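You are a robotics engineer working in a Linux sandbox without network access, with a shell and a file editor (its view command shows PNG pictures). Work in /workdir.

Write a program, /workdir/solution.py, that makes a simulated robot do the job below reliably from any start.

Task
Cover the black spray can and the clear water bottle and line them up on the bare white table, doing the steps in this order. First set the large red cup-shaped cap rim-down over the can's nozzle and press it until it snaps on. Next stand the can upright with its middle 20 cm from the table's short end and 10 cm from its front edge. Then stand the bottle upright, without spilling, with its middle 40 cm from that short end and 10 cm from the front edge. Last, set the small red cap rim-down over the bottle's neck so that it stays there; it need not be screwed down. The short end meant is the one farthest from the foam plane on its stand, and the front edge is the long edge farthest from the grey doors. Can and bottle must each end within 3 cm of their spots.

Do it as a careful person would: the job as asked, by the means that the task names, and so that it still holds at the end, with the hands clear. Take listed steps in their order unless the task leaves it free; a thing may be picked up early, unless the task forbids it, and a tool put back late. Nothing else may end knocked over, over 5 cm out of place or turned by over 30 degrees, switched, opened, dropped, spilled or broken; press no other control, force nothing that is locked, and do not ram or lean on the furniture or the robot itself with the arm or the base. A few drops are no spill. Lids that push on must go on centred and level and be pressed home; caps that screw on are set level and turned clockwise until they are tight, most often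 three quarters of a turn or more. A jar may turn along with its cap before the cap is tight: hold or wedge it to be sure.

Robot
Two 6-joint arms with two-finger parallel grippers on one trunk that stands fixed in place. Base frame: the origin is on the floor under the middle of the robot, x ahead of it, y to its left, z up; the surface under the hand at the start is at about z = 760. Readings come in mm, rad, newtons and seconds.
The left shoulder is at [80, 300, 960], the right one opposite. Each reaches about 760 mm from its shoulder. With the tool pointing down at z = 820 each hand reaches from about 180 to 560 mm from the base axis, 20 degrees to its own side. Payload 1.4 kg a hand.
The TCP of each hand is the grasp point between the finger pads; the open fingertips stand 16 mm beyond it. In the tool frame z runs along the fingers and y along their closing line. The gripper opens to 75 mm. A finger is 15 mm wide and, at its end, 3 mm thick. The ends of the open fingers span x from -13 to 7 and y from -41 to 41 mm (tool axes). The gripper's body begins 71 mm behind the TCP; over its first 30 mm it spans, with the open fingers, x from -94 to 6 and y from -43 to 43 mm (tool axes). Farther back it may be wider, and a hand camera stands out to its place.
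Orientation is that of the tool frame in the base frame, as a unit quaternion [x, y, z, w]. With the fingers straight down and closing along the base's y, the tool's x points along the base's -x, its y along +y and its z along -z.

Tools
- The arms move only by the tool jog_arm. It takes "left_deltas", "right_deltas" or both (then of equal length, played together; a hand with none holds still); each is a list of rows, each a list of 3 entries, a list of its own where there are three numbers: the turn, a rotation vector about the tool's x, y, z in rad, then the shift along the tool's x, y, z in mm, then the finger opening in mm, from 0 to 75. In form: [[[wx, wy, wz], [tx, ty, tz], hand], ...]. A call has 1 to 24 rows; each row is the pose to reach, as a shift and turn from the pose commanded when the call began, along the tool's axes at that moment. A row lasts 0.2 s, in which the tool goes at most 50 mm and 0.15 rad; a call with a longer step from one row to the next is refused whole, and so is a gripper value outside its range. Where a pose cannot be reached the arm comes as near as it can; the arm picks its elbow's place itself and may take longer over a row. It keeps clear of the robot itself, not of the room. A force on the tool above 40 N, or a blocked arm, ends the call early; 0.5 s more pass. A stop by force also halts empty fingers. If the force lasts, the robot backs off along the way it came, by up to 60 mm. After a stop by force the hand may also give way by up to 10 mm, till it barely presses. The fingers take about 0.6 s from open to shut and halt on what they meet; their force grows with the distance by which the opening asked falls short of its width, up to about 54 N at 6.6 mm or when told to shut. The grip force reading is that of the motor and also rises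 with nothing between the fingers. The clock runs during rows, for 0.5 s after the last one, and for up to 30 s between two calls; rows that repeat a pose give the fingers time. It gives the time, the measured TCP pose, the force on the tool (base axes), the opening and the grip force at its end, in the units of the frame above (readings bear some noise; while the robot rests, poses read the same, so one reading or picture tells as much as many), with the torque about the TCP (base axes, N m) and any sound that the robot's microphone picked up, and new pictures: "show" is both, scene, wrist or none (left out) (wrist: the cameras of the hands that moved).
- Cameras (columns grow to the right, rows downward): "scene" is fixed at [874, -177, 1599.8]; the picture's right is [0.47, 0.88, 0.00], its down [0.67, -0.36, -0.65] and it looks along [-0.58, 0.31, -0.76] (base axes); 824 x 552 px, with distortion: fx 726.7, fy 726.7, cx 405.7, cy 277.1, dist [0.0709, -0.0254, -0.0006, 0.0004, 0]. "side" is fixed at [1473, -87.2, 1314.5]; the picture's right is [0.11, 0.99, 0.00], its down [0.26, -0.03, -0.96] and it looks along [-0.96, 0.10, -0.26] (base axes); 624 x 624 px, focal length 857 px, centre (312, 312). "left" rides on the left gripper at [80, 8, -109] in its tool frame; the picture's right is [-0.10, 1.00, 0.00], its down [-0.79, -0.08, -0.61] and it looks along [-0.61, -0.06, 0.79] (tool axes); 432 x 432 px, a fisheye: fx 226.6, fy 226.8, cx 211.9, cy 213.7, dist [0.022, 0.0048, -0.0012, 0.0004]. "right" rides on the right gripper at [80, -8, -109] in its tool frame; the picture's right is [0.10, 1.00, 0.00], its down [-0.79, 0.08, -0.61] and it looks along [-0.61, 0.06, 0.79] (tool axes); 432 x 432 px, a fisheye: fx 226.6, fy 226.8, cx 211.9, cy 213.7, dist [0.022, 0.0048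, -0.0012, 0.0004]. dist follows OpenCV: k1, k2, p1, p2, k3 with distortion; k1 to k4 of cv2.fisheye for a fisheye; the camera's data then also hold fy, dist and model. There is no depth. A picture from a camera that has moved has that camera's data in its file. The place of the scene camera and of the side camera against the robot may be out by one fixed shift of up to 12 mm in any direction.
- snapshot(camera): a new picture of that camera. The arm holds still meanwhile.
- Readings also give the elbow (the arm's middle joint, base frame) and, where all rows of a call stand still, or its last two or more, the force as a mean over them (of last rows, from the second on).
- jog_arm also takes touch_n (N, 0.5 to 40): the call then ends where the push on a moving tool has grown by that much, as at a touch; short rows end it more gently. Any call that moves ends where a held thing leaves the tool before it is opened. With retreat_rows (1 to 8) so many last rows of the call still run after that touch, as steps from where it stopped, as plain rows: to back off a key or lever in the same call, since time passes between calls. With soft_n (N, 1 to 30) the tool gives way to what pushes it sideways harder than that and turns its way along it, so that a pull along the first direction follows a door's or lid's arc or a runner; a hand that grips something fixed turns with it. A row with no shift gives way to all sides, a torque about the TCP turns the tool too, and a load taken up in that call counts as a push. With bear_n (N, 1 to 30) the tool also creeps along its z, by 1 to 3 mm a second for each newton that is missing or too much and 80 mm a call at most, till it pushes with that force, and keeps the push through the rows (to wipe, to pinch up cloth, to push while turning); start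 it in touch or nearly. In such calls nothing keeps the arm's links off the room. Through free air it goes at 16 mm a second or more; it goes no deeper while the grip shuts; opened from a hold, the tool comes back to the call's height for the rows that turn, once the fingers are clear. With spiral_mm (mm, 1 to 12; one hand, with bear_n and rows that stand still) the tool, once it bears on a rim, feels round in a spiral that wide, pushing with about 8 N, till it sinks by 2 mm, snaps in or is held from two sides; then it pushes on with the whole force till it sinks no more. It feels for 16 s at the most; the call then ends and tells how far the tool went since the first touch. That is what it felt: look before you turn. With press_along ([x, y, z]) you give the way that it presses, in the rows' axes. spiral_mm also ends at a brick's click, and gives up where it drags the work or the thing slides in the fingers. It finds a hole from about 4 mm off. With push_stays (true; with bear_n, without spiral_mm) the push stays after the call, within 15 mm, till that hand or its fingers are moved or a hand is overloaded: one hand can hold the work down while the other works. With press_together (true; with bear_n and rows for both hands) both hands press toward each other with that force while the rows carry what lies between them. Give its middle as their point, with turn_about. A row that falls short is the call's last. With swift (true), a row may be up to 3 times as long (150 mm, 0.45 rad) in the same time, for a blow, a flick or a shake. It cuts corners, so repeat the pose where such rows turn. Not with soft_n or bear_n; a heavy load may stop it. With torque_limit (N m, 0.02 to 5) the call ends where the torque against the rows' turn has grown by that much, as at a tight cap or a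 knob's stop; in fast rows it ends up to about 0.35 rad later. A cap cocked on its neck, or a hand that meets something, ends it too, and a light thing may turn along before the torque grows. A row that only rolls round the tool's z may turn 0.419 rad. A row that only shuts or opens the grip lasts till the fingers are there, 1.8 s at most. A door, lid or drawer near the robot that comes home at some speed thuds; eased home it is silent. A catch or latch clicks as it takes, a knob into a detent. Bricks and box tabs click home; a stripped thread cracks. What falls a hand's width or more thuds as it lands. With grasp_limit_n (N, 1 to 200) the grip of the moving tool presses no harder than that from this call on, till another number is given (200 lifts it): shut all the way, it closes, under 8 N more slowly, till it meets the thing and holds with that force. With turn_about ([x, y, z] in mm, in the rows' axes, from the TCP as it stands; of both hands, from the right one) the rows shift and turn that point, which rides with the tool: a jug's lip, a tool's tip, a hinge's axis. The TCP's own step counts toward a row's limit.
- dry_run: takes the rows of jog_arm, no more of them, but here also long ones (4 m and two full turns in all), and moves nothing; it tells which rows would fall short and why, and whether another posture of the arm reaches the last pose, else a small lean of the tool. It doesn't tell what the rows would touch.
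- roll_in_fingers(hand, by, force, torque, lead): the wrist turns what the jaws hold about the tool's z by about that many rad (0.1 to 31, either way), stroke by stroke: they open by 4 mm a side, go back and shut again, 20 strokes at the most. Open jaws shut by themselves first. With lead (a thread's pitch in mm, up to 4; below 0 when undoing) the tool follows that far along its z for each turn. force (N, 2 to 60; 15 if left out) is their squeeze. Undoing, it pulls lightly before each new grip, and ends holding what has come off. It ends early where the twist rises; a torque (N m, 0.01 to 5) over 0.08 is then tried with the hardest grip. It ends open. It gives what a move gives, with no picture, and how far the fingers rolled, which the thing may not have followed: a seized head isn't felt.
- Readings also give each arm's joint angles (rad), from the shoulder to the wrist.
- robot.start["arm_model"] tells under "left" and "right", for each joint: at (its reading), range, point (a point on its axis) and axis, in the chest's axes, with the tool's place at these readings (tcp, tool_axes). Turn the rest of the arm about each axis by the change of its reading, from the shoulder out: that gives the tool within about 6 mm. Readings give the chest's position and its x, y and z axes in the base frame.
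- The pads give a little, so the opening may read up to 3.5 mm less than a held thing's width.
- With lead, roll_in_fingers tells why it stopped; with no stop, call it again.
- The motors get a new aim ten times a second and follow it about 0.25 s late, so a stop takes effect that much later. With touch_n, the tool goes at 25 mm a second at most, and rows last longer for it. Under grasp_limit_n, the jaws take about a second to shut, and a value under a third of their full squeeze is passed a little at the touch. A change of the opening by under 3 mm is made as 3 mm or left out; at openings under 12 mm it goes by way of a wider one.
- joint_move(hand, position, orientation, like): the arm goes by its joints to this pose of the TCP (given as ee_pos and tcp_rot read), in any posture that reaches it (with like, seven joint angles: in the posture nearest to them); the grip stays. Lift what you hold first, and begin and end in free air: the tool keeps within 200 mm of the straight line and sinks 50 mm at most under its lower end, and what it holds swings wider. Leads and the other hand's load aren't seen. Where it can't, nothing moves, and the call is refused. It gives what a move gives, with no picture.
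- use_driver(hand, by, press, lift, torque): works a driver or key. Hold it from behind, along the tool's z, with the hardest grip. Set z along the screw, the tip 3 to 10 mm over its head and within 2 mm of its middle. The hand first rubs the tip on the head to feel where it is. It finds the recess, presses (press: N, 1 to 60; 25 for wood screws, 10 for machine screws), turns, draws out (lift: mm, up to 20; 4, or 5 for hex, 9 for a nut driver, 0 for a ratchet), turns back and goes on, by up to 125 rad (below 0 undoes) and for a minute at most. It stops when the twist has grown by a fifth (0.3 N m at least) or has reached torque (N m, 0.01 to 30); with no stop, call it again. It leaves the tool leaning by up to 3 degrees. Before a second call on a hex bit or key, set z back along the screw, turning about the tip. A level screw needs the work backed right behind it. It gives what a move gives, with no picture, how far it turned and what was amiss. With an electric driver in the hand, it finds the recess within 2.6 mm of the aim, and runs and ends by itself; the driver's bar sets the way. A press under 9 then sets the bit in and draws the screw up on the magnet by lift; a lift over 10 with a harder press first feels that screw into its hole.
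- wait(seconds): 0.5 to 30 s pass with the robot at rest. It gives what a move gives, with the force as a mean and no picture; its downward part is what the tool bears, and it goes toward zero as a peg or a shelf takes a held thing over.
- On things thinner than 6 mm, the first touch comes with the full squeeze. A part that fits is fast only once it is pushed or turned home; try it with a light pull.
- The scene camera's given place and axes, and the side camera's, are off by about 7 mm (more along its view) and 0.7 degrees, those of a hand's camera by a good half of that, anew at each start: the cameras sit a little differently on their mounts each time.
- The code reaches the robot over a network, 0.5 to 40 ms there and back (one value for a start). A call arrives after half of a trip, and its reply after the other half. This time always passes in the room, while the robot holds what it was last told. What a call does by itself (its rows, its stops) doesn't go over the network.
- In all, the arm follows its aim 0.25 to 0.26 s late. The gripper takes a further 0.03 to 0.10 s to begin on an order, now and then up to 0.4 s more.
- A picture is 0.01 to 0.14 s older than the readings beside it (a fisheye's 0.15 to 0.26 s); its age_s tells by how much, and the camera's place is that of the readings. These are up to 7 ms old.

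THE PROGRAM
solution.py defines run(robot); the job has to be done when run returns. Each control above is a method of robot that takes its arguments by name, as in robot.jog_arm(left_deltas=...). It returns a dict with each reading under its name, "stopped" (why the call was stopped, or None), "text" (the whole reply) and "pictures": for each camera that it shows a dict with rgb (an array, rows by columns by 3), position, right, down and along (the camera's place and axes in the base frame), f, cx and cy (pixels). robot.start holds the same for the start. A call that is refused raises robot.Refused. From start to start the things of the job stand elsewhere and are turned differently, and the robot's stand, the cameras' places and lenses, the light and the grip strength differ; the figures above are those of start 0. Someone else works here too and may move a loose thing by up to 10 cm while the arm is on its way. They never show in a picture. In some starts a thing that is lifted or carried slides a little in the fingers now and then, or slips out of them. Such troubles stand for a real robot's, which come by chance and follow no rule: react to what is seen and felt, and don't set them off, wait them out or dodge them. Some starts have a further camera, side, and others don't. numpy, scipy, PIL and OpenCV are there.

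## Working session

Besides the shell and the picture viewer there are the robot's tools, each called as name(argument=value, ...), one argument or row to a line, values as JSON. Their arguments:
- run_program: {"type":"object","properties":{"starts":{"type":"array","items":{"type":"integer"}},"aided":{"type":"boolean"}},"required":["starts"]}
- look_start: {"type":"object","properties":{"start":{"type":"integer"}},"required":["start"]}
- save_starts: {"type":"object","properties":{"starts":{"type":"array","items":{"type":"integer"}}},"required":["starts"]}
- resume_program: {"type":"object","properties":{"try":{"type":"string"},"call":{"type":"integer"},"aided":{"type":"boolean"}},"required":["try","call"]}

Start 0 reads:
t: 0.0
left_ee_pos: [397.0, 299.4, 884.6]
left_tcp_rot: [0.004, 1.0, 0.004, 0.0]
left_ft_force: [-0.4, 0.1, 0.3]
left_wrist_torque: [0.02, -0.03, -0.02]
left_grip_width: 75.0
left_finger_force: 0.1
left_joint angles: [0.005, 0.468, 0.0, 1.628, 1.047, 1.578, -0.003]
left_elbow: [198.9, 299.0, 1196.2]
right_ee_pos: [396.2, -298.6, 884.1]
right_tcp_rot: [-0.003, 1.0, 0.004, -0.002]
right_ft_force: [0.4, 0.2, 0.0]
right_wrist_torque: [0.02, -0.01, 0.0]
right_grip_width: 75.0
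right_finger_force: 0.1
right_joint angles: [0.0, 0.468, 0.0, 1.63, 1.047, 1.562, -0.003]
right_elbow: [198.9, -300.1, 1196.0]
chest position: [0.0, -0.0, 959.7]
chest axes: [[1.0, 0.0, 0.0], [0.0, 1.0, 0.0], [0.0, 0.0, 1.0]]
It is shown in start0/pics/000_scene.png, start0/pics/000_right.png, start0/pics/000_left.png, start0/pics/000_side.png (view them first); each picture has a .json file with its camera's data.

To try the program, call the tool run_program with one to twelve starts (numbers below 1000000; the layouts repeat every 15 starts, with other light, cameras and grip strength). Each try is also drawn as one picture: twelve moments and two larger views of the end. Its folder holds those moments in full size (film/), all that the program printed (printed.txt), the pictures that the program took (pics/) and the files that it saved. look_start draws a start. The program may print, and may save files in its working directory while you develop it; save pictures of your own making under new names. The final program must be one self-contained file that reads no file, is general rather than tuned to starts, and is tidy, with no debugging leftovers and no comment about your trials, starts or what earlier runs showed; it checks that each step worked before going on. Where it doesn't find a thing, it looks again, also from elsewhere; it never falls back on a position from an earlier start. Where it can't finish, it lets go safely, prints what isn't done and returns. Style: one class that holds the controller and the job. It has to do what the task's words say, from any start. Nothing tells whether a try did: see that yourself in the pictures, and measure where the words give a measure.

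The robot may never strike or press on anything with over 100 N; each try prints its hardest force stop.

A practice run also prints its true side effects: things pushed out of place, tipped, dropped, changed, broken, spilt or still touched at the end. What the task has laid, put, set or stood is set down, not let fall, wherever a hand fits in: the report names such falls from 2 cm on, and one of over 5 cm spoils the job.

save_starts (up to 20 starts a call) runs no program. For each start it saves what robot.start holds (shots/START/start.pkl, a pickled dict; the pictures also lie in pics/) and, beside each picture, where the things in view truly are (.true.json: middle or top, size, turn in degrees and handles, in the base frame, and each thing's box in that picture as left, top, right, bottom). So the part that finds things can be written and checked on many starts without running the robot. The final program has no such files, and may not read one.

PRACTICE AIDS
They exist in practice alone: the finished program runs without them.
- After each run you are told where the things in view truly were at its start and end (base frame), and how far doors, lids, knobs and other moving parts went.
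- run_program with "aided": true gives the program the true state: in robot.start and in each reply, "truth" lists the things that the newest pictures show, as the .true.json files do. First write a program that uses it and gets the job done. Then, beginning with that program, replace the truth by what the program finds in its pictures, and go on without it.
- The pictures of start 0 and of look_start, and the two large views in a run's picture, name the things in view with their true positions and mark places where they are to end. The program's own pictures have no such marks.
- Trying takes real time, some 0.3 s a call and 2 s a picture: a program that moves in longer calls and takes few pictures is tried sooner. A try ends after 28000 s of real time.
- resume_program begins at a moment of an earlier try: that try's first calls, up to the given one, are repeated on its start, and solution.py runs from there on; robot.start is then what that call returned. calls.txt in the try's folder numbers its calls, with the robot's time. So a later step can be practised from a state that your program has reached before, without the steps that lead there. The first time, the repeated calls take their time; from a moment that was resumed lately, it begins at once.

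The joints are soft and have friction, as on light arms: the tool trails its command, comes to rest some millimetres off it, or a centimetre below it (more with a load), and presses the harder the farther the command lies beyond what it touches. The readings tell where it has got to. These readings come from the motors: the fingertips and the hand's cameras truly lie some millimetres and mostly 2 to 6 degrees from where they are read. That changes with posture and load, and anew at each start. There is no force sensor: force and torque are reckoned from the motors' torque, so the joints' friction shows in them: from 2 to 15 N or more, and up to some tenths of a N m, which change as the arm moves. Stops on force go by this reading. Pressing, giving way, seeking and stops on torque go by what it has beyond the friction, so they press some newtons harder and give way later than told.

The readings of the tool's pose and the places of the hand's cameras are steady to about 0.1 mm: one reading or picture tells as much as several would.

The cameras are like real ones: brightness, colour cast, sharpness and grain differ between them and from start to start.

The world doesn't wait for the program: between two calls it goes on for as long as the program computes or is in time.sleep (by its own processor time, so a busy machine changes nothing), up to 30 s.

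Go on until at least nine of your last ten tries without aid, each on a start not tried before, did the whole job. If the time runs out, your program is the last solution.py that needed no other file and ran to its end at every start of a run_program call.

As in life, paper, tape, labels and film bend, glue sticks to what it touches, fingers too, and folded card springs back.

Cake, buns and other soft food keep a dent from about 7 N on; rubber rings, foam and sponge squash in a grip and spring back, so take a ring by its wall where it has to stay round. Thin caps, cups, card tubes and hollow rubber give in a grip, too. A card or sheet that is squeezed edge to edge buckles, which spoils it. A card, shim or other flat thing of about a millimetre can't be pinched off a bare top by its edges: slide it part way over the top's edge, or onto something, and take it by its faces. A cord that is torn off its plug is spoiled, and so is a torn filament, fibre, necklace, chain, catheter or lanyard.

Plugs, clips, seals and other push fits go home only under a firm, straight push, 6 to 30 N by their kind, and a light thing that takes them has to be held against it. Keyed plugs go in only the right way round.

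```bash
cd /workdir; ls -laR . | head -50; for f in start0/pics/*.json; do echo $f; cat $f; echo; done; nproc; python -V
```

```text
.:
total 16
drwxr-xr-x  4 agent agent 4096 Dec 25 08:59 .
drwxr-xr-x 22 root  root  4096 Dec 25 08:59 ..
drwxr-xr-x  2 agent agent 4096 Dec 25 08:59 pics
drwxr-xr-x  3 agent agent 4096 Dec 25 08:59 start0

./pics:
total 8
drwxr-xr-x 2 agent agent 4096 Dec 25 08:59 .
drwxr-xr-x 4 agent agent 4096 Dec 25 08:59 ..

./start0:
total 12
drwxr-xr-x 3 agent agent 4096 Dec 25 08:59 .
drwxr-xr-x 4 agent agent 4096 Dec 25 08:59 ..
drwxr-xr-x 2 agent agent 4096 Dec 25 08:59 pics

./start0/pics:
total 1528
drwxr-xr-x 2 agent agent   4096 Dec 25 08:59 .
drwxr-xr-x 3 agent agent   4096 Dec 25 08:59 ..
-rw-r--r-- 1 agent agent    270 Jan  1  1970 000_left.json
-rw-r--r-- 1 agent agent 262109 Jan  1  1970 000_left.png
-rw-r--r-- 1 agent agent    270 Jan  1  1970 000_right.json
-rw-r--r-- 1 agent agent 276513 Jan  1  1970 000_right.png
-rw-r--r-- 1 agent agent    273 Jan  1  1970 000_scene.json
-rw-r--r-- 1 agent agent 518669 Jan  1  1970 000_scene.png
-rw-r--r-- 1 agent agent    196 Jan  1  1970 000_side.json
-rw-r--r-- 1 agent agent 476871 Jan  1  1970 000_side.png
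start0/pics/000_left.json
{"position": [315.3, 306.9, 992.9], "right": [0.1063, 0.9943, 0.0064], "down": [0.7855, -0.088, 0.6125], "along": [0.6096, -0.0601, -0.7904], "f": 226.6, "cx": 211.9, "cy": 213.7, "fy": 226.8, "dist": [0.022, 0.0048, -0.0012, 0.0004], "model": "fisheye", "age_s": 0.253}
start0/pics/000_right.json
{"position": [315.4, -308.0, 993.7], "right": [-0.1026, 0.9947, 0.0081], "down": [0.7883, 0.0763, 0.6105], "along": [0.6067, 0.0691, -0.792], "f": 226.6, "cx": 211.9, "cy": 213.7, "fy": 226.8, "dist": [0.022, 0.0048, -0.0012, 0.0004], "model": "fisheye", "age_s": 0.213}
start0/pics/000_scene.json
{"position": [874.0, -177.0, 1599.8], "right": [0.47, 0.8827, 0.0], "down": [0.6697, -0.3565, -0.6515], "along": [-0.5751, 0.3062, -0.7587], "f": 726.7, "cx": 405.7, "cy": 277.1, "fy": 726.7, "dist": [0.0709, -0.0254, -0.0006, 0.0004, 0], "model": "radial", "age_s": 0.046}
start0/pics/000_side.json
{"position": [1473.0, -87.2, 1314.5], "right": [0.1052, 0.9945, 0.0], "down": [0.2627, -0.0278, -0.9645], "along": [-0.9591, 0.1014, -0.2642], "f": 857.2, "cx": 312.0, "cy": 312.0, "age_s": 0.045}
2
Python 3.13.15
```

View /workdir/start0/pics/000_scene.png

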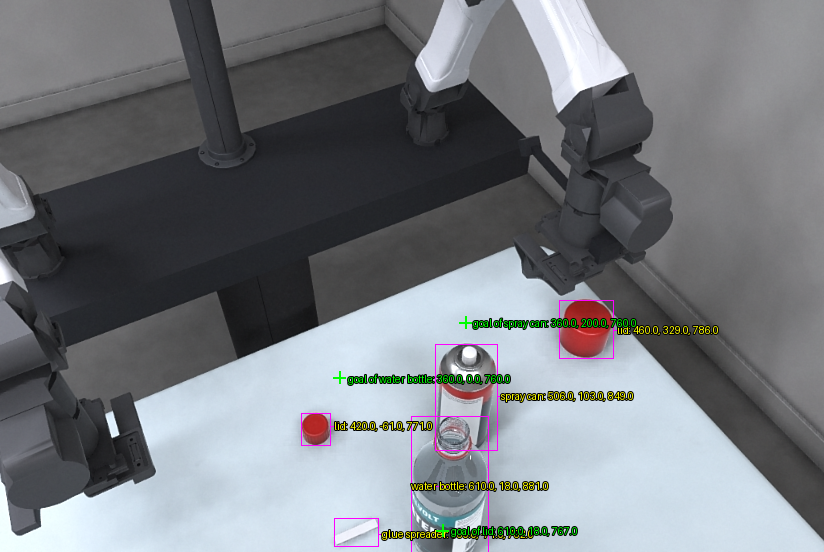

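View /workdir/start0/pics/000_right.png

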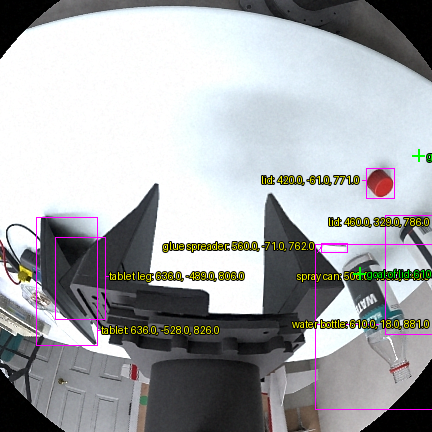

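View /workdir/start0/pics/000_left.png

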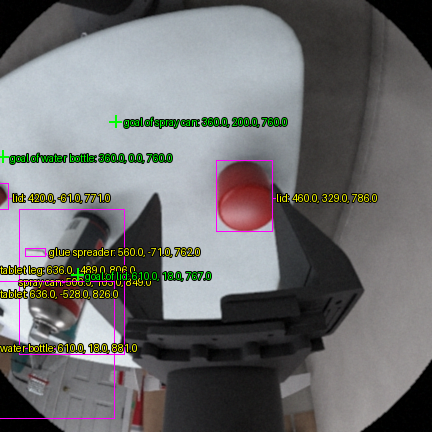

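View /workdir/start0/pics/000_side.png

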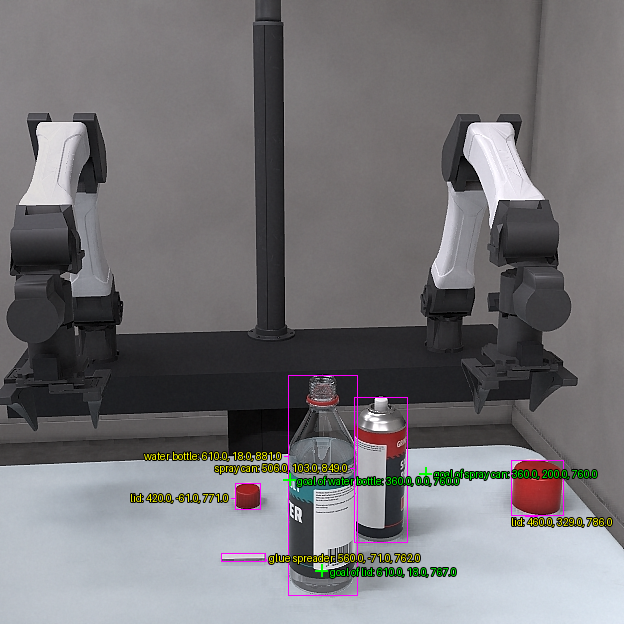

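save_starts(
  starts=[0,1,2,3,4,5,6,7,8,9,10,11,12,13,14,15,16,17,18,19],
)

```text
shots/0: start.pkl, pics/000_scene.true.json, pics/000_right.true.json, pics/000_left.true.json, pics/000_side.true.json
shots/1: start.pkl, pics/000_scene.true.json, pics/000_right.true.json, pics/000_left.true.json, pics/000_side.true.json
shots/2: start.pkl, pics/000_scene.true.json, pics/000_right.true.json, pics/000_left.true.json, pics/000_side.true.json
shots/3: start.pkl, pics/000_scene.true.json, pics/000_right.true.json, pics/000_left.true.json, pics/000_side.true.json
shots/4: start.pkl, pics/000_scene.true.json, pics/000_right.true.json, pics/000_left.true.json, pics/000_side.true.json
shots/5: start.pkl, pics/000_scene.true.json, pics/000_right.true.json, pics/000_left.true.json, pics/000_side.true.json
shots/6: start.pkl, pics/000_scene.true.json, pics/000_right.true.json, pics/000_left.true.json, pics/000_side.true.json
shots/7: start.pkl, pics/000_scene.true.json, pics/000_right.true.json, pics/000_left.true.json, pics/000_side.true.json
shots/8: start.pkl, pics/000_scene.true.json, pics/000_right.true.json, pics/000_left.true.json, pics/000_side.true.json
shots/9: start.pkl, pics/000_scene.true.json, pics/000_right.true.json, pics/000_left.true.json, pics/000_side.true.json
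shots/10: start.pkl, pics/000_scene.true.json, pics/000_right.true.json, pics/000_left.true.json, pics/000_side.true.json
shots/11: start.pkl, pics/000_scene.true.json, pics/000_right.true.json, pics/000_left.true.json, pics/000_side.true.json
shots/12: start.pkl, pics/000_scene.true.json, pics/000_right.true.json, pics/000_left.true.json, pics/000_side.true.json
shots/13: start.pkl, pics/000_scene.true.json, pics/000_right.true.json, pics/000_left.true.json, pics/000_side.true.json
shots/14: start.pkl, pics/000_scene.true.json, pics/000_right.true.json, pics/000_left.true.json, pics/000_side.true.json
shots/15: start.pkl, pics/000_scene.true.json, pics/000_right.true.json, pics/000_left.true.json, pics/000_side.true.json
shots/16: start.pkl, pics/000_scene.true.json, pics/000_right.true.json, pics/000_left.true.json, pics/000_side.true.json
shots/17: start.pkl, pics/000_scene.true.json, pics/000_right.true.json, pics/000_left.true.json, pics/000_side.true.json
shots/18: start.pkl, pics/000_scene.true.json, pics/000_right.true.json, pics/000_left.true.json, pics/000_side.true.json
shots/19: start.pkl, pics/000_scene.true.json, pics/000_right.true.json, pics/000_left.true.json, pics/000_side.true.json
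```

```bash
cd /workdir; ls -R shots/0 shots/1; for f in shots/0/pics/*.true.json; do echo $f; cat $f; echo; done; python -c "
import pickle,pprint,numpy as np
np.set_printoptions(threshold=20)
d=pickle.load(open('shots/0/start.pkl','rb'))
for k,v in d.items():
    if k=='pictures':
        for c,p in v.items(): print(c,{a:(b.shape if a=='rgb' else b) for a,b in p.items()})
    else: print(k,':',v)
"; pip list 2>/dev/null
```

```text
shots/0:
pics
start.pkl

shots/0/pics:
000_left.json
000_left.png
000_left.true.json
000_right.json
000_right.png
000_right.true.json
000_scene.json
000_scene.png
000_scene.true.json
000_side.json
000_side.png
000_side.true.json

shots/1:
pics
start.pkl

shots/1/pics:
000_left.json
000_left.png
000_left.true.json
000_right.json
000_right.png
000_right.true.json
000_scene.json
000_scene.png
000_scene.true.json
000_side.json
000_side.png
000_side.true.json
shots/0/pics/000_left.true.json
{"time_s": 0.0, "things": [{"name": "spray can", "centre": [506.0, 103.0, 849.0], "size": [66.0, 66.0, 179.0], "yaw": 165.0, "tilt": 0, "foot_top_z": [760.0, 939.0], "box": [19, 209, 124, 354]}, {"name": "work table", "top": [825.0, -513.0, 760.0], "size": [1780.0, 1080.0], "yaw": -90.0}, {"name": "water bottle", "centre": [610.0, 18.0, 881.0], "size": [76.0, 76.0, 243.0], "yaw": 0.0, "tilt": 0, "foot_top_z": [760.0, 1003.0], "box": [-4, 281, 114, 418]}, {"name": "lid", "centre": [420.0, -61.0, 771.0], "size": [35.0, 35.0, 22.0], "yaw": -90.0, "tilt": 0, "foot_top_z": [760.0, 782.0], "box": [-15, 183, 8, 209]}, {"name": "lid", "centre": [460.0, 329.0, 786.0], "size": [66.0, 66.0, 51.0], "yaw": -90.0, "tilt": 0, "foot_top_z": [760.0, 811.0], "box": [216, 160, 272, 231]}, {"name": "glue spreader", "centre": [560.0, -71.0, 762.0], "size": [52.0, 11.0, 4.0], "yaw":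 -94.0, "tilt": 0, "foot_top_z": [760.0, 764.0], "box": [25, 248, 45, 256]}, {"name": "tablet leg", "centre": [636.0, -489.0, 806.0], "moves": "turns", "axis": [1.0, 0.0, 0.0], "pivot": [636.0, -506.0, 851.0], "now": -0.1, "shut_open": [-45.0, 0.0], "box": [-52, 252, -11, 310]}, {"name": "tablet", "centre": [636.0, -528.0, 826.0], "size": [208.0, 149.0, 9.0], "yaw": 0.0, "tilt": 59, "foot_top_z": [760.0, 892.0], "box": [-52, 252, -12, 327]}]}
shots/0/pics/000_right.true.json
{"time_s": 0.0, "things": [{"name": "spray can", "centre": [506.0, 103.0, 849.0], "size": [66.0, 66.0, 179.0], "yaw": 165.0, "tilt": 0, "foot_top_z": [760.0, 939.0], "box": [385, 215, 473, 334]}, {"name": "work table", "top": [825.0, -513.0, 760.0], "size": [1780.0, 1080.0], "yaw": -90.0}, {"name": "water bottle", "centre": [610.0, 18.0, 881.0], "size": [76.0, 76.0, 243.0], "yaw": 0.0, "tilt": 0, "foot_top_z": [760.0, 1003.0], "box": [315, 244, 441, 409]}, {"name": "lid", "centre": [420.0, -61.0, 771.0], "size": [35.0, 35.0, 22.0], "yaw": -90.0, "tilt": 0, "foot_top_z": [760.0, 782.0], "box": [366, 168, 394, 198]}, {"name": "lid", "centre": [460.0, 329.0, 786.0], "size": [66.0, 66.0, 51.0], "yaw": -90.0, "tilt": 0, "foot_top_z": [760.0, 811.0], "box": [459, 206, 478, 243]}, {"name": "glue spreader", "centre": [560.0, -71.0, 762.0], "size": [52.0, 11.0, 4.0], "yaw": -94.0, "tilt": 0, "foot_top_z": [760.0, 764.0], "box": [321, 243, 347, 252]}, {"name": "tablet leg", "centre": [636.0, -489.0, 806.0], "moves": "turns", "axis": [1.0, 0.0, 0.0], "pivot": [636.0, -506.0, 851.0], "now": -0.1, "shut_open": [-45.0, 0.0], "box": [55, 237, 105, 319]}, {"name": "tablet", "centre": [636.0, -528.0, 826.0], "size": [208.0, 149.0, 9.0], "yaw": 0.0, "tilt": 59, "foot_top_z": [760.0, 892.0], "box": [36, 217, 97, 345]}]}
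shots/0/pics/000_scene.true.json
{"time_s": 0.0, "things": [{"name": "spray can", "centre": [506.0, 103.0, 849.0], "size": [66.0, 66.0, 179.0], "yaw": 165.0, "tilt": 0, "foot_top_z": [760.0, 939.0], "box": [435, 344, 497, 450]}, {"name": "work table", "top": [825.0, -513.0, 760.0], "size": [1780.0, 1080.0], "yaw": -90.0}, {"name": "water bottle", "centre": [610.0, 18.0, 881.0], "size": [76.0, 76.0, 243.0], "yaw": 0.0, "tilt": 0, "foot_top_z": [760.0, 1003.0], "box": [411, 416, 488, 555]}, {"name": "lid", "centre": [420.0, -61.0, 771.0], "size": [35.0, 35.0, 22.0], "yaw": -90.0, "tilt": 0, "foot_top_z": [760.0, 782.0], "box": [301, 413, 330, 445]}, {"name": "lid", "centre": [460.0, 329.0, 786.0], "size": [66.0, 66.0, 51.0], "yaw": -90.0, "tilt": 0, "foot_top_z": [760.0, 811.0], "box": [559, 300, 613, 358]}, {"name": "glue spreader", "centre": [560.0, -71.0, 762.0], "size": [52.0, 11.0, 4.0], "yaw": -94.0, "tilt": 0, "foot_top_z": [760.0, 764.0], "box": [334, 518, 378, 546]}, {"name": "tablet leg", "centre": [636.0, -489.0, 806.0], "moves": "turns", "axis": [1.0, 0.0, 0.0], "pivot": [636.0, -506.0, 851.0], "now": -0.1, "shut_open": [-45.0, 0.0]}, {"name": "tablet", "centre": [636.0, -528.0, 826.0], "size": [208.0, 149.0, 9.0], "yaw": 0.0, "tilt": 59, "foot_top_z": [760.0, 892.0]}]}
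shots/0/pics/000_side.true.json
{"time_s": 0.0, "things": [{"name": "spray can", "centre": [506.0, 103.0, 849.0], "size": [66.0, 66.0, 179.0], "yaw": 165.0, "tilt": 0, "foot_top_z": [760.0, 939.0], "box": [354, 397, 407, 542]}, {"name": "work table", "top": [825.0, -513.0, 760.0], "size": [1780.0, 1080.0], "yaw": -90.0}, {"name": "water bottle", "centre": [610.0, 18.0, 881.0], "size": [76.0, 76.0, 243.0], "yaw": 0.0, "tilt": 0, "foot_top_z": [760.0, 1003.0], "box": [288, 375, 357, 595]}, {"name": "lid", "centre": [420.0, -61.0, 771.0], "size": [35.0, 35.0, 22.0], "yaw": -90.0, "tilt": 0, "foot_top_z": [760.0, 782.0], "box": [235, 483, 260, 509]}, {"name": "lid", "centre": [460.0, 329.0, 786.0], "size": [66.0, 66.0, 51.0], "yaw": -90.0, "tilt": 0, "foot_top_z": [760.0, 811.0], "box": [511, 460, 563, 515]}, {"name": "glue spreader", "centre": [560.0, -71.0, 762.0], "size": [52.0, 11.0, 4.0], "yaw": -94.0, "tilt": 0, "foot_top_z": [760.0, 764.0], "box": [221, 553, 265, 561]}, {"name": "tablet leg", "centre": [636.0, -489.0, 806.0], "moves": "turns", "axis": [1.0, 0.0, 0.0], "pivot": [636.0, -506.0, 851.0], "now": -0.1, "shut_open": [-45.0, 0.0]}, {"name": "tablet", "centre": [636.0, -528.0, 826.0], "size": [208.0, 149.0, 9.0], "yaw": 0.0, "tilt": 59, "foot_top_z": [760.0, 892.0]}]}
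stopped : None
text : t: 0.0
left_ee_pos: [397.0, 299.4, 884.6]
left_tcp_rot: [0.004, 1.0, 0.004, 0.0]
left_ft_force: [-0.4, 0.1, 0.3]
left_wrist_torque: [0.02, -0.03, -0.02]
left_grip_width: 75.0
left_finger_force: 0.1
left_joint angles: [0.005, 0.468, 0.0, 1.628, 1.047, 1.578, -0.003]
left_elbow: [198.9, 299.0, 1196.2]
right_ee_pos: [396.2, -298.6, 884.1]
right_tcp_rot: [-0.003, 1.0, 0.004, -0.002]
right_ft_force: [0.4, 0.2, 0.0]
right_wrist_torque: [0.02, -0.01, 0.0]
right_grip_width: 75.0
right_finger_force: 0.1
right_joint angles: [0.0, 0.468, 0.0, 1.63, 1.047, 1.562, -0.003]
right_elbow: [198.9, -300.1, 1196.0]
chest position: [0.0, -0.0, 959.7]
chest axes: [[1.0, 0.0, 0.0], [0.0, 1.0, 0.0], [0.0, 0.0, 1.0]]
t : 0.0
left_ee_pos : [397.0, 299.4, 884.6]
left_tcp_rot : [0.004, 1.0, 0.004, 0.0]
left_ft_force : [-0.4, 0.1, 0.3]
left_wrist_torque : [0.02, -0.03, -0.02]
left_grip_width : 75.0
left_finger_force : 0.1
left_joint angles : [0.005, 0.468, 0.0, 1.628, 1.047, 1.578, -0.003]
left_elbow : [198.9, 299.0, 1196.2]
right_ee_pos : [396.2, -298.6, 884.1]
right_tcp_rot : [-0.003, 1.0, 0.004, -0.002]
right_ft_force : [0.4, 0.2, 0.0]
right_wrist_torque : [0.02, -0.01, 0.0]
right_grip_width : 75.0
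right_finger_force : 0.1
right_joint angles : [0.0, 0.468, 0.0, 1.63, 1.047, 1.562, -0.003]
right_elbow : [198.9, -300.1, 1196.0]
chest position : [0.0, -0.0, 959.7]
chest axes : [[1.0, 0.0, 0.0], [0.0, 1.0, 0.0], [0.0, 0.0, 1.0]]
scene {'position': array([ 874. , -177. , 1599.8]), 'right': array([0.47  , 0.8827, 0.    ]), 'down': array([ 0.6697, -0.3565, -0.6515]), 'along': array([-0.5751,  0.3062, -0.7587]), 'f': 726.7, 'cx': 405.7, 'cy': 277.1, 'fy': 726.7, 'dist': array([ 0.0709, -0.0254, -0.0006,  0.0004,  0.    ]), 'model': 'radial', 'age_s': 0.046, 'rgb': (552, 824, 3)}
right {'position': array([ 315.4, -308. ,  993.7]), 'right': array([-0.1026,  0.9947,  0.0081]), 'down': array([0.7883, 0.0763, 0.6105]), 'along': array([ 0.6067,  0.0691, -0.792 ]), 'f': 226.6, 'cx': 211.9, 'cy': 213.7, 'fy': 226.8, 'dist': array([ 0.022 ,  0.0048, -0.0012,  0.0004]), 'model': 'fisheye', 'age_s': 0.213, 'rgb': (432, 432, 3)}
left {'position': array([315.3, 306.9, 992.9]), 'right': array([0.1063, 0.9943, 0.0064]), 'down': array([ 0.7855, -0.088 ,  0.6125]), 'along': array([ 0.6096, -0.0601, -0.7904]), 'f': 226.6, 'cx': 211.9, 'cy': 213.7, 'fy': 226.8, 'dist': array([ 0.022 ,  0.0048, -0.0012,  0.0004]), 'model': 'fisheye', 'age_s': 0.253, 'rgb': (432, 432, 3)}
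side {'position': array([1473. ,  -87.2, 1314.5]), 'right': array([0.1052, 0.9945, 0.    ]), 'down': array([ 0.2627, -0.0278, -0.9645]), 'along': array([-0.9591,  0.1014, -0.2642]), 'f': 857.2, 'cx': 312.0, 'cy': 312.0, 'age_s': 0.045, 'rgb': (624, 624, 3)}
arm_model : {'left': {'at': [0.00559, 0.46757, 0.0, 1.62769, 1.0465, 1.57725, -0.00401], 'range': [[-2.58309, 3.01942], [-1.53589, 2.05949], [0.0, 0.0], [0.03491, 3.05433], [-1.53589, 1.53589], [0.03491, 3.10669], [-2.05949, 2.05949]], 'point': [[60.0, 300.0, -40.9], [80.0, 299.9, 0.0], [80.0, 299.9, 0.0], [199.0, 299.2, 235.7], [441.1, 297.9, 164.9], [480.6, 297.7, 90.9], [441.1, 298.1, 55.6]], 'axis': [[0.0, 0.0, -1.0], [0.0056, 1.0, 0.0], [0.0, 0.0, 0.0], [0.0056, 1.0, 0.0], [0.0056, 1.0, 0.0], [1.0, -0.0056, 0.0], [0.0, -0.0065, 1.0]], 'slides': [False, False, False, False, False, False, False], 'tcp': [397.1, 299.4, -75.4], 'tool_axes': [[-1.0, 0.0096, 0.0001], [0.0096, 0.9999, 0.0065], [0.0, 0.0065, -1.0]]}, 'right': {'at': [0.00087, 0.46827, 0.0, 1.62926, 1.0479, 1.56277, -0.00367], 'range': [[-2.58309, 3.01942], [-1.53589, 2.05949], [0.0, 0.0], [0.03491, 3.05433], [-1.53589, 1.53589], [0.03491, 3.10669], [-2.05949, 2.05949]], 'point': [[60.0, -300.0, -40.9], [80.0, -300.0, 0.0], [80.0, -300.0, 0.0], [199.2, -299.9, 235.6], [441.1, -299.7, 164.3], [480.3, -299.6, 90.1], [440.7, -299.4, 55.0]], 'axis': [[0.0, 0.0, 1.0], [-0.0008, 1.0, 0.0], [0.0, 0.0, 0.0], [-0.0008, 1.0, 0.0], [-0.0008, 1.0, 0.0], [-1.0, -0.0008, 0.0038], [-0.0038, 0.008, -1.0]], 'slides': [False, False, False, False, False, False, False], 'tcp': [396.2, -298.5, -75.8], 'tool_axes': [[-1.0, -0.0045, 0.0038], [-0.0045, 1.0, 0.008], [-0.0038, 0.008, -1.0]]}}
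```

```bash
cd /workdir; python -c "
import json,pickle,glob
for s in range(20):
    d=pickle.load(open(f'shots/{s}/start.pkl','rb'))
    th={}
    for f in glob.glob(f'shots/{s}/pics/*.true.json'):
        for t in json.load(open(f))['things']:
            th[(t['name'],tuple(t.get('centre',t.get('top'))))]=t
    print('START',s,list(d['pictures']), d['left_ee_pos'],d['right_ee_pos'], d['pictures']['scene']['position'],d['pictures']['scene']['along'],d['pictures']['scene']['f'], d['chest position'])
    for k,t in th.items():
        print('   ',t['name'],k[1],t.get('size'),t.get('yaw'),t.get('tilt'),t.get('foot_top_z'))
"
python - <<'E'
from PIL import Image
import os
os.chdir('/workdir')
os.makedirs('v',exist_ok=True)
for part in range(2):
    W=Image.new('RGB',(3*618,3*414))
    for i in range(9):
        s=part*9+i
        W.paste(Image.open(f'shots/{s}/pics/000_scene.png').resize((618,414)),((i%3)*618,(i//3)*414))
    W.save(f'v/scenes{part}.png')
E
```

```text
START 0 ['scene', 'right', 'left', 'side'] [397.0, 299.4, 884.6] [396.2, -298.6, 884.1] [ 874.  -177.  1599.8] [-0.5751  0.3062 -0.7587] 726.7 [0.0, -0.0, 959.7]
    spray can (506.0, 103.0, 849.0) [66.0, 66.0, 179.0] 165.0 0 [760.0, 939.0]
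    work table (825.0, -513.0, 760.0) [1780.0, 1080.0] -90.0 None None
    water bottle (610.0, 18.0, 881.0) [76.0, 76.0, 243.0] 0.0 0 [760.0, 1003.0]
    lid (420.0, -61.0, 771.0) [35.0, 35.0, 22.0] -90.0 0 [760.0, 782.0]
    lid (460.0, 329.0, 786.0) [66.0, 66.0, 51.0] -90.0 0 [760.0, 811.0]
    glue spreader (560.0, -71.0, 762.0) [52.0, 11.0, 4.0] -94.0 0 [760.0, 764.0]
    tablet leg (636.0, -489.0, 806.0) None None None None
    tablet (636.0, -528.0, 826.0) [208.0, 149.0, 9.0] 0.0 59 [760.0, 892.0]
START 1 ['scene', 'right', 'left', 'side'] [398.7, 301.8, 885.7] [397.8, -301.2, 884.4] [1147.8 -165.  1467.6] [-0.8345  0.0691 -0.5466] 726.7 [0.0, -0.1, 960.0]
    spray can (518.0, -170.0, 849.0) [66.0, 66.0, 179.0] 10.0 0 [760.0, 939.0]
    water bottle (658.0, -241.0, 881.0) [76.0, 76.0, 243.0] -101.0 0 [760.0, 1003.0]
    lid (470.0, -368.0, 771.0) [35.0, 35.0, 22.0] -90.0 0 [760.0, 782.0]
    glue spreader (610.0, -378.0, 762.0) [52.0, 11.0, 4.0] -94.0 0 [760.0, 764.0]
    lid (510.0, 22.0, 786.0) [66.0, 66.0, 51.0] -90.0 0 [760.0, 811.0]
    tablet leg (686.0, -539.0, 806.0) None None None None
    tablet (686.0, -578.0, 826.0) [208.0, 149.0, 9.0] 0.0 59 [760.0, 892.0]
START 2 ['scene', 'right', 'left', 'side'] [397.1, 301.3, 886.0] [397.3, -302.6, 884.4] [ 883.2 -293.7 1505.2] [-0.6286  0.4325 -0.6464] 666.8 [-0.1, -0.0, 960.1]
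    spray can (558.0, 204.0, 849.0) [66.0, 66.0, 179.0] 106.0 0 [760.0, 939.0]
    work table (925.0, -563.0, 760.0) [1780.0, 1080.0] -90.0 None None
    water bottle (405.0, -93.0, 881.0) [76.0, 76.0, 243.0] -138.0 0 [760.0, 1003.0]
    lid (383.0, -190.0, 771.0) [35.0, 35.0, 22.0] -90.0 0 [760.0, 782.0]
    lid (423.0, 200.0, 786.0) [66.0, 66.0, 51.0] -90.0 0 [760.0, 811.0]
    glue spreader (523.0, -200.0, 762.0) [52.0, 11.0, 4.0] -94.0 0 [760.0, 764.0]
    tablet leg (736.0, -539.0, 806.0) None None None None
    tablet (736.0, -578.0, 826.0) [208.0, 149.0, 9.0] 0.0 59 [760.0, 892.0]
START 3 ['scene', 'right', 'left', 'side'] [397.8, 299.2, 885.6] [396.2, -301.9, 884.6] [ 933.7  358.1 1973.9] [-0.4809 -0.3475 -0.805 ] 726.7 [-0.0, 0.1, 960.1]
    spray can (556.0, 62.0, 849.0) [66.0, 66.0, 179.0] 106.0 0 [760.0, 939.0]
    work table (725.0, -613.0, 760.0) [1780.0, 1080.0] -90.0 None None
    water bottle (615.0, -159.0, 881.0) [76.0, 76.0, 243.0] 52.0 0 [760.0, 1003.0]
    lid (397.0, -240.0, 771.0) [35.0, 35.0, 22.0] -90.0 0 [760.0, 782.0]
    lid (437.0, 150.0, 786.0) [66.0, 66.0, 51.0] -90.0 0 [760.0, 811.0]
    glue spreader (537.0, -250.0, 762.0) [52.0, 11.0, 4.0] -94.0 0 [760.0, 764.0]
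    tablet leg (536.0, -589.0, 806.0) None None None None
    tablet (536.0, -628.0, 826.0) [208.0, 149.0, 9.0] 0.0 59 [760.0, 892.0]
START 4 ['scene', 'right', 'left', 'side'] [398.9, 300.0, 886.2] [394.3, -297.8, 884.7] [ 486.4 -546.5 1605.2] [-0.0454  0.625  -0.7793] 706.5 [0.0, 0.1, 960.1]
    spray can (650.0, 66.0, 849.0) [66.0, 66.0, 179.0] -85.0 0 [760.0, 939.0]
    work table (825.0, -563.0, 760.0) [1780.0, 1080.0] -90.0 None None
    water bottle (710.0, -66.0, 881.0) [76.0, 76.0, 243.0] 129.0 0 [760.0, 1003.0]
    lid (596.0, -190.0, 771.0) [35.0, 35.0, 22.0] -90.0 0 [760.0, 782.0]
    lid (636.0, 200.0, 786.0) [66.0, 66.0, 51.0] -90.0 0 [760.0, 811.0]
    tablet wake button (539.0, -584.0, 830.0) None None None None
    tablet leg (636.0, -539.0, 806.0) None None None None
    tablet (636.0, -578.0, 826.0) [208.0, 149.0, 9.0] 0.0 59 [760.0, 892.0]
    glue spreader (736.0, -200.0, 762.0) [52.0, 11.0, 4.0] -94.0 0 [760.0, 764.0]
START 5 ['scene', 'right', 'left', 'side'] [397.1, 298.3, 885.7] [398.1, -298.4, 884.5] [ 858.1 -217.6 1648.1] [-0.479   0.3444 -0.8075] 639.5 [-0.1, -0.1, 960.0]
    spray can (670.0, 121.0, 849.0) [66.0, 66.0, 179.0] -137.0 0 [760.0, 939.0]
    work table (825.0, -513.0, 760.0) [1780.0, 1080.0] -90.0 None None
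    water bottle (693.0, 5.0, 881.0) [76.0, 76.0, 243.0] 93.0 0 [760.0, 1003.0]
    lid (549.0, -140.0, 771.0) [35.0, 35.0, 22.0] -90.0 0 [760.0, 782.0]
    lid (589.0, 250.0, 786.0) [66.0, 66.0, 51.0] -90.0 0 [760.0, 811.0]
    tablet leg (636.0, -489.0, 806.0) None None None None
    tablet (636.0, -528.0, 826.0) [208.0, 149.0, 9.0] 0.0 59 [760.0, 892.0]
    glue spreader (689.0, -150.0, 762.0) [52.0, 11.0, 4.0] -94.0 0 [760.0, 764.0]
START 6 ['scene', 'right', 'left', 'side'] [398.7, 300.8, 885.0] [394.1, -300.9, 884.3] [ 837.2 -488.3 1430.1] [-0.5679  0.5706 -0.5931] 632.1 [0.1, 0.2, 960.2]
    spray can (356.0, 67.0, 849.0) [66.0, 66.0, 179.0] -164.0 0 [760.0, 939.0]
    work table (875.0, -613.0, 760.0) [1780.0, 1080.0] -90.0 None None
    water bottle (611.0, -111.0, 881.0) [76.0, 76.0, 243.0] -36.0 0 [760.0, 1003.0]
    lid (416.0, -240.0, 771.0) [35.0, 35.0, 22.0] -90.0 0 [760.0, 782.0]
    lid (456.0, 150.0, 786.0) [66.0, 66.0, 51.0] -90.0 0 [760.0, 811.0]
    glue spreader (556.0, -250.0, 762.0) [52.0, 11.0, 4.0] -94.0 0 [760.0, 764.0]
    tablet leg (686.0, -589.0, 806.0) None None None None
    tablet (686.0, -628.0, 826.0) [208.0, 149.0, 9.0] 0.0 59 [760.0, 892.0]
START 7 ['scene', 'right', 'left', 'side'] [397.7, 300.0, 884.4] [397.7, -301.0, 884.1] [ 888.6   93.6 1585.5] [-0.6399 -0.1032 -0.7615] 519.9 [-0.1, 0.2, 960.2]
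    spray can (630.0, 148.0, 849.0) [66.0, 66.0, 179.0] -40.0 0 [760.0, 939.0]
    work table (825.0, -613.0, 760.0) [1780.0, 1080.0] -90.0 None None
    water bottle (439.0, -111.0, 881.0) [76.0, 76.0, 243.0] -79.0 0 [760.0, 1003.0]
    lid (420.0, -202.0, 771.0) [35.0, 35.0, 22.0] -90.0 0 [760.0, 782.0]
    lid (460.0, 188.0, 786.0) [66.0, 66.0, 51.0] -90.0 0 [760.0, 811.0]
    glue spreader (560.0, -212.0, 762.0) [52.0, 11.0, 4.0] -94.0 0 [760.0, 764.0]
    tablet leg (636.0, -589.0, 806.0) None None None None
    tablet (636.0, -628.0, 826.0) [208.0, 149.0, 9.0] 0.0 59 [760.0, 892.0]
START 8 ['scene', 'right', 'left', 'side'] [397.2, 300.6, 885.6] [397.1, -302.6, 884.4] [ 979.5 -408.5 1409.3] [-0.6342  0.5352 -0.558 ] 712.7 [-0.2, -0.0, 960.0]
    spray can (661.0, 142.0, 849.0) [66.0, 66.0, 179.0] 138.0 0 [760.0, 939.0]
    work table (875.0, -613.0, 760.0) [1780.0, 1080.0] -90.0 None None
    water bottle (683.0, -59.0, 881.0) [76.0, 76.0, 243.0] -13.0 0 [760.0, 1003.0]
    lid (470.0, -183.0, 771.0) [35.0, 35.0, 22.0] -90.0 0 [760.0, 782.0]
    lid (510.0, 207.0, 786.0) [66.0, 66.0, 51.0] -90.0 0 [760.0, 811.0]
    glue spreader (610.0, -193.0, 762.0) [52.0, 11.0, 4.0] -94.0 0 [760.0, 764.0]
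    tablet leg (686.0, -589.0, 806.0) None None None None
    tablet (686.0, -628.0, 826.0) [208.0, 149.0, 9.0] 0.0 59 [760.0, 892.0]
START 9 ['scene', 'right', 'left', 'side'] [397.6, 301.0, 886.0] [398.9, -300.3, 884.6] [ 721.1  449.7 1609.6] [-0.3894 -0.6141 -0.6865] 726.7 [-0.0, 0.1, 959.9]
    spray can (440.0, -88.0, 849.0) [66.0, 66.0, 179.0] 2.0 0 [760.0, 939.0]
    work table (825.0, -613.0, 760.0) [1780.0, 1080.0] -90.0 None None
    water bottle (572.0, -221.0, 881.0) [76.0, 76.0, 243.0] -44.0 0 [760.0, 1003.0]
    lid (420.0, -312.0, 771.0) [35.0, 35.0, 22.0] -90.0 0 [760.0, 782.0]
    glue spreader (560.0, -322.0, 762.0) [52.0, 11.0, 4.0] -94.0 0 [760.0, 764.0]
    lid (460.0, 78.0, 786.0) [66.0, 66.0, 51.0] -90.0 0 [760.0, 811.0]
    tablet leg (636.0, -589.0, 806.0) None None None None
    tablet (636.0, -628.0, 826.0) [208.0, 149.0, 9.0] 0.0 59 [760.0, 892.0]
START 10 ['scene', 'right', 'left', 'side'] [398.2, 300.3, 886.2] [397.0, -301.8, 884.7] [ 553.7 -527.5 1663. ] [-0.132   0.5168 -0.8459] 702.8 [-0.1, 0.1, 959.9]
    spray can (662.0, 57.0, 849.0) [66.0, 66.0, 179.0] 104.0 0 [760.0, 939.0]
    work table (875.0, -613.0, 760.0) [1780.0, 1080.0] -90.0 None None
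    water bottle (637.0, -40.0, 881.0) [76.0, 76.0, 243.0] -91.0 0 [760.0, 1003.0]
    lid (633.0, -240.0, 771.0) [35.0, 35.0, 22.0] -90.0 0 [760.0, 782.0]
    lid (673.0, 150.0, 786.0) [66.0, 66.0, 51.0] -90.0 0 [760.0, 811.0]
    glue spreader (773.0, -250.0, 762.0) [52.0, 11.0, 4.0] -94.0 0 [760.0, 764.0]
    tablet leg (686.0, -589.0, 806.0) None None None None
    tablet (686.0, -628.0, 826.0) [208.0, 149.0, 9.0] 0.0 59 [760.0, 892.0]
START 11 ['scene', 'right', 'left', 'side'] [498.4, 297.7, 884.8] [397.4, -301.0, 884.4] [ 609.6 -454.1 1604.2] [-0.3656  0.5737 -0.7329] 695.4 [0.1, 0.0, 960.1]
    spray can (373.0, 253.0, 849.0) [66.0, 66.0, 179.0] -96.0 0 [760.0, 939.0]
    work table (825.0, -563.0, 760.0) [1780.0, 1080.0] -90.0 None None
    water bottle (493.0, 75.0, 881.0) [76.0, 76.0, 243.0] 165.0 0 [760.0, 1003.0]
    lid (420.0, -80.0, 771.0) [35.0, 35.0, 22.0] -90.0 0 [760.0, 782.0]
    lid (460.0, 310.0, 786.0) [66.0, 66.0, 51.0] -90.0 0 [760.0, 811.0]
    glue spreader (560.0, -90.0, 762.0) [52.0, 11.0, 4.0] -94.0 0 [760.0, 764.0]
    tablet leg (636.0, -539.0, 806.0) None None None None
    tablet (636.0, -578.0, 826.0) [208.0, 149.0, 9.0] 0.0 59 [760.0, 892.0]
START 12 ['scene', 'right', 'left', 'side'] [398.1, 298.6, 885.6] [397.1, -298.4, 884.4] [ 877.3  -61.5 1567.5] [-0.6608  0.19   -0.7261] 662.7 [0.0, -0.1, 960.0]
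    spray can (365.0, 189.0, 849.0) [66.0, 66.0, 179.0] 115.0 0 [760.0, 939.0]
    water bottle (552.0, -12.0, 881.0) [76.0, 76.0, 243.0] -68.0 0 [760.0, 1003.0]
    lid (420.0, -137.0, 771.0) [35.0, 35.0, 22.0] -90.0 0 [760.0, 782.0]
    lid (460.0, 253.0, 786.0) [66.0, 66.0, 51.0] -90.0 0 [760.0, 811.0]
    glue spreader (560.0, -147.0, 762.0) [52.0, 11.0, 4.0] -94.0 0 [760.0, 764.0]
    tablet leg (636.0, -539.0, 806.0) None None None None
    tablet (636.0, -578.0, 826.0) [208.0, 149.0, 9.0] 0.0 59 [760.0, 892.0]
START 13 ['scene', 'right', 'left', 'side'] [397.5, 297.7, 885.2] [397.7, -302.2, 884.4] [ 964.7  300.9 1561.6] [-0.6752 -0.3791 -0.6327] 726.7 [-0.0, 0.0, 959.9]
    spray can (450.0, -113.0, 849.0) [66.0, 66.0, 179.0] -177.0 0 [760.0, 939.0]
    water bottle (596.0, -126.0, 881.0) [76.0, 76.0, 243.0] -116.0 0 [760.0, 1003.0]
    lid (470.0, -365.0, 771.0) [35.0, 35.0, 22.0] -90.0 0 [760.0, 782.0]
    glue spreader (610.0, -375.0, 762.0) [52.0, 11.0, 4.0] -94.0 0 [760.0, 764.0]
    lid (510.0, 25.0, 786.0) [66.0, 66.0, 51.0] -90.0 0 [760.0, 811.0]
    tablet leg (686.0, -539.0, 806.0) None None None None
    tablet (686.0, -578.0, 826.0) [208.0, 149.0, 9.0] 0.0 59 [760.0, 892.0]
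START 14 ['scene', 'right', 'left', 'side'] [397.1, 298.9, 886.8] [306.3, -298.0, 884.5] [ 622.2 -600.4 1437.4] [-0.3759  0.671  -0.6391] 652.3 [0.0, -0.1, 960.1]
    spray can (455.0, -46.0, 849.0) [66.0, 66.0, 179.0] 7.0 0 [760.0, 939.0]
    work table (875.0, -613.0, 760.0) [1780.0, 1080.0] -90.0 None None
    water bottle (462.0, -224.0, 881.0) [76.0, 76.0, 243.0] 93.0 0 [760.0, 1003.0]
    lid (382.0, -240.0, 771.0) [35.0, 35.0, 22.0] -90.0 0 [760.0, 782.0]
    lid (422.0, 150.0, 786.0) [66.0, 66.0, 51.0] -90.0 0 [760.0, 811.0]
    glue spreader (522.0, -250.0, 762.0) [52.0, 11.0, 4.0] -94.0 0 [760.0, 764.0]
    tablet wake button (589.0, -634.0, 830.0) None None None None
START 15 ['scene', 'right', 'left', 'side'] [396.5, 301.2, 885.2] [396.1, -302.8, 884.2] [1379.6  -55.3 1560.3] [-0.869   0.0772 -0.4888] 726.7 [0.1, 0.2, 960.0]
    spray can (506.0, 103.0, 849.0) [66.0, 66.0, 179.0] 165.0 0 [760.0, 939.0]
    work table (825.0, -513.0, 760.0) [1780.0, 1080.0] -90.0 None None
    water bottle (610.0, 18.0, 881.0) [76.0, 76.0, 243.0] 0.0 0 [760.0, 1003.0]
    lid (420.0, -61.0, 771.0) [35.0, 35.0, 22.0] -90.0 0 [760.0, 782.0]
    lid (460.0, 329.0, 786.0) [66.0, 66.0, 51.0] -90.0 0 [760.0, 811.0]
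    glue spreader (560.0, -71.0, 762.0) [52.0, 11.0, 4.0] -94.0 0 [760.0, 764.0]
    tablet leg (636.0, -489.0, 806.0) None None None None
    tablet (636.0, -528.0, 826.0) [208.0, 149.0, 9.0] 0.0 59 [760.0, 892.0]
START 16 ['scene', 'right', 'left', 'side'] [399.2, 300.7, 885.8] [397.9, -301.1, 884.6] [ 801.   287.1 1711.3] [-0.4422 -0.4062 -0.7996] 710.4 [0.0, -0.1, 960.0]
    spray can (518.0, -170.0, 849.0) [66.0, 66.0, 179.0] 10.0 0 [760.0, 939.0]
    water bottle (658.0, -241.0, 881.0) [76.0, 76.0, 243.0] -101.0 0 [760.0, 1003.0]
    lid (470.0, -368.0, 771.0) [35.0, 35.0, 22.0] -90.0 0 [760.0, 782.0]
    glue spreader (610.0, -378.0, 762.0) [52.0, 11.0, 4.0] -94.0 0 [760.0, 764.0]
    lid (510.0, 22.0, 786.0) [66.0, 66.0, 51.0] -90.0 0 [760.0, 811.0]
    tablet leg (686.0, -539.0, 806.0) None None None None
    tablet (686.0, -578.0, 826.0) [208.0, 149.0, 9.0] 0.0 59 [760.0, 892.0]
START 17 ['scene', 'right', 'left', 'side'] [397.9, 301.3, 886.2] [397.6, -298.3, 884.4] [ 793.6 -218.  1612.9] [-0.5299  0.3445 -0.7749] 699.2 [-0.1, -0.0, 960.0]
    spray can (558.0, 204.0, 849.0) [66.0, 66.0, 179.0] 106.0 0 [760.0, 939.0]
    work table (925.0, -563.0, 760.0) [1780.0, 1080.0] -90.0 None None
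    water bottle (405.0, -93.0, 881.0) [76.0, 76.0, 243.0] -138.0 0 [760.0, 1003.0]
    lid (383.0, -190.0, 771.0) [35.0, 35.0, 22.0] -90.0 0 [760.0, 782.0]
    lid (423.0, 200.0, 786.0) [66.0, 66.0, 51.0] -90.0 0 [760.0, 811.0]
    glue spreader (523.0, -200.0, 762.0) [52.0, 11.0, 4.0] -94.0 0 [760.0, 764.0]
    tablet leg (736.0, -539.0, 806.0) None None None None
    tablet (736.0, -578.0, 826.0) [208.0, 149.0, 9.0] 0.0 59 [760.0, 892.0]
START 18 ['scene', 'right', 'left', 'side'] [397.7, 303.2, 885.3] [396.5, -303.0, 884.5] [ 807.  -159.3 1688.3] [-0.4706  0.2063 -0.8579] 531.0 [0.0, 0.2, 959.9]
    spray can (556.0, 62.0, 849.0) [66.0, 66.0, 179.0] 106.0 0 [760.0, 939.0]
    work table (725.0, -613.0, 760.0) [1780.0, 1080.0] -90.0 None None
    water bottle (615.0, -159.0, 881.0) [76.0, 76.0, 243.0] 52.0 0 [760.0, 1003.0]
    lid (397.0, -240.0, 771.0) [35.0, 35.0, 22.0] -90.0 0 [760.0, 782.0]
    lid (437.0, 150.0, 786.0) [66.0, 66.0, 51.0] -90.0 0 [760.0, 811.0]
    glue spreader (537.0, -250.0, 762.0) [52.0, 11.0, 4.0] -94.0 0 [760.0, 764.0]
    tablet leg (536.0, -589.0, 806.0) None None None None
    tablet wake button (439.0, -634.0, 830.0) None None None None
    tablet (536.0, -628.0, 826.0) [208.0, 149.0, 9.0] 0.0 59 [760.0, 892.0]
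START 19 ['scene', 'right', 'left', 'side'] [399.0, 300.8, 886.1] [394.4, -298.0, 884.6] [ 981.5 -770.8 1680.6] [-0.4413  0.6274 -0.6416] 726.7 [-0.1, -0.1, 960.1]
    spray can (650.0, 66.0, 849.0) [66.0, 66.0, 179.0] -85.0 0 [760.0, 939.0]
    work table (825.0, -563.0, 760.0) [1780.0, 1080.0] -90.0 None None
    water bottle (710.0, -66.0, 881.0) [76.0, 76.0, 243.0] 129.0 0 [760.0, 1003.0]
    lid (596.0, -190.0, 771.0) [35.0, 35.0, 22.0] -90.0 0 [760.0, 782.0]
    lid (636.0, 200.0, 786.0) [66.0, 66.0, 51.0] -90.0 0 [760.0, 811.0]
    tablet wake button (539.0, -584.0, 830.0) None None None None
    tablet leg (636.0, -539.0, 806.0) None None None None
    tablet (636.0, -578.0, 826.0) [208.0, 149.0, 9.0] 0.0 59 [760.0, 892.0]
    glue spreader (736.0, -200.0, 762.0) [52.0, 11.0, 4.0] -94.0 0 [760.0, 764.0]
```

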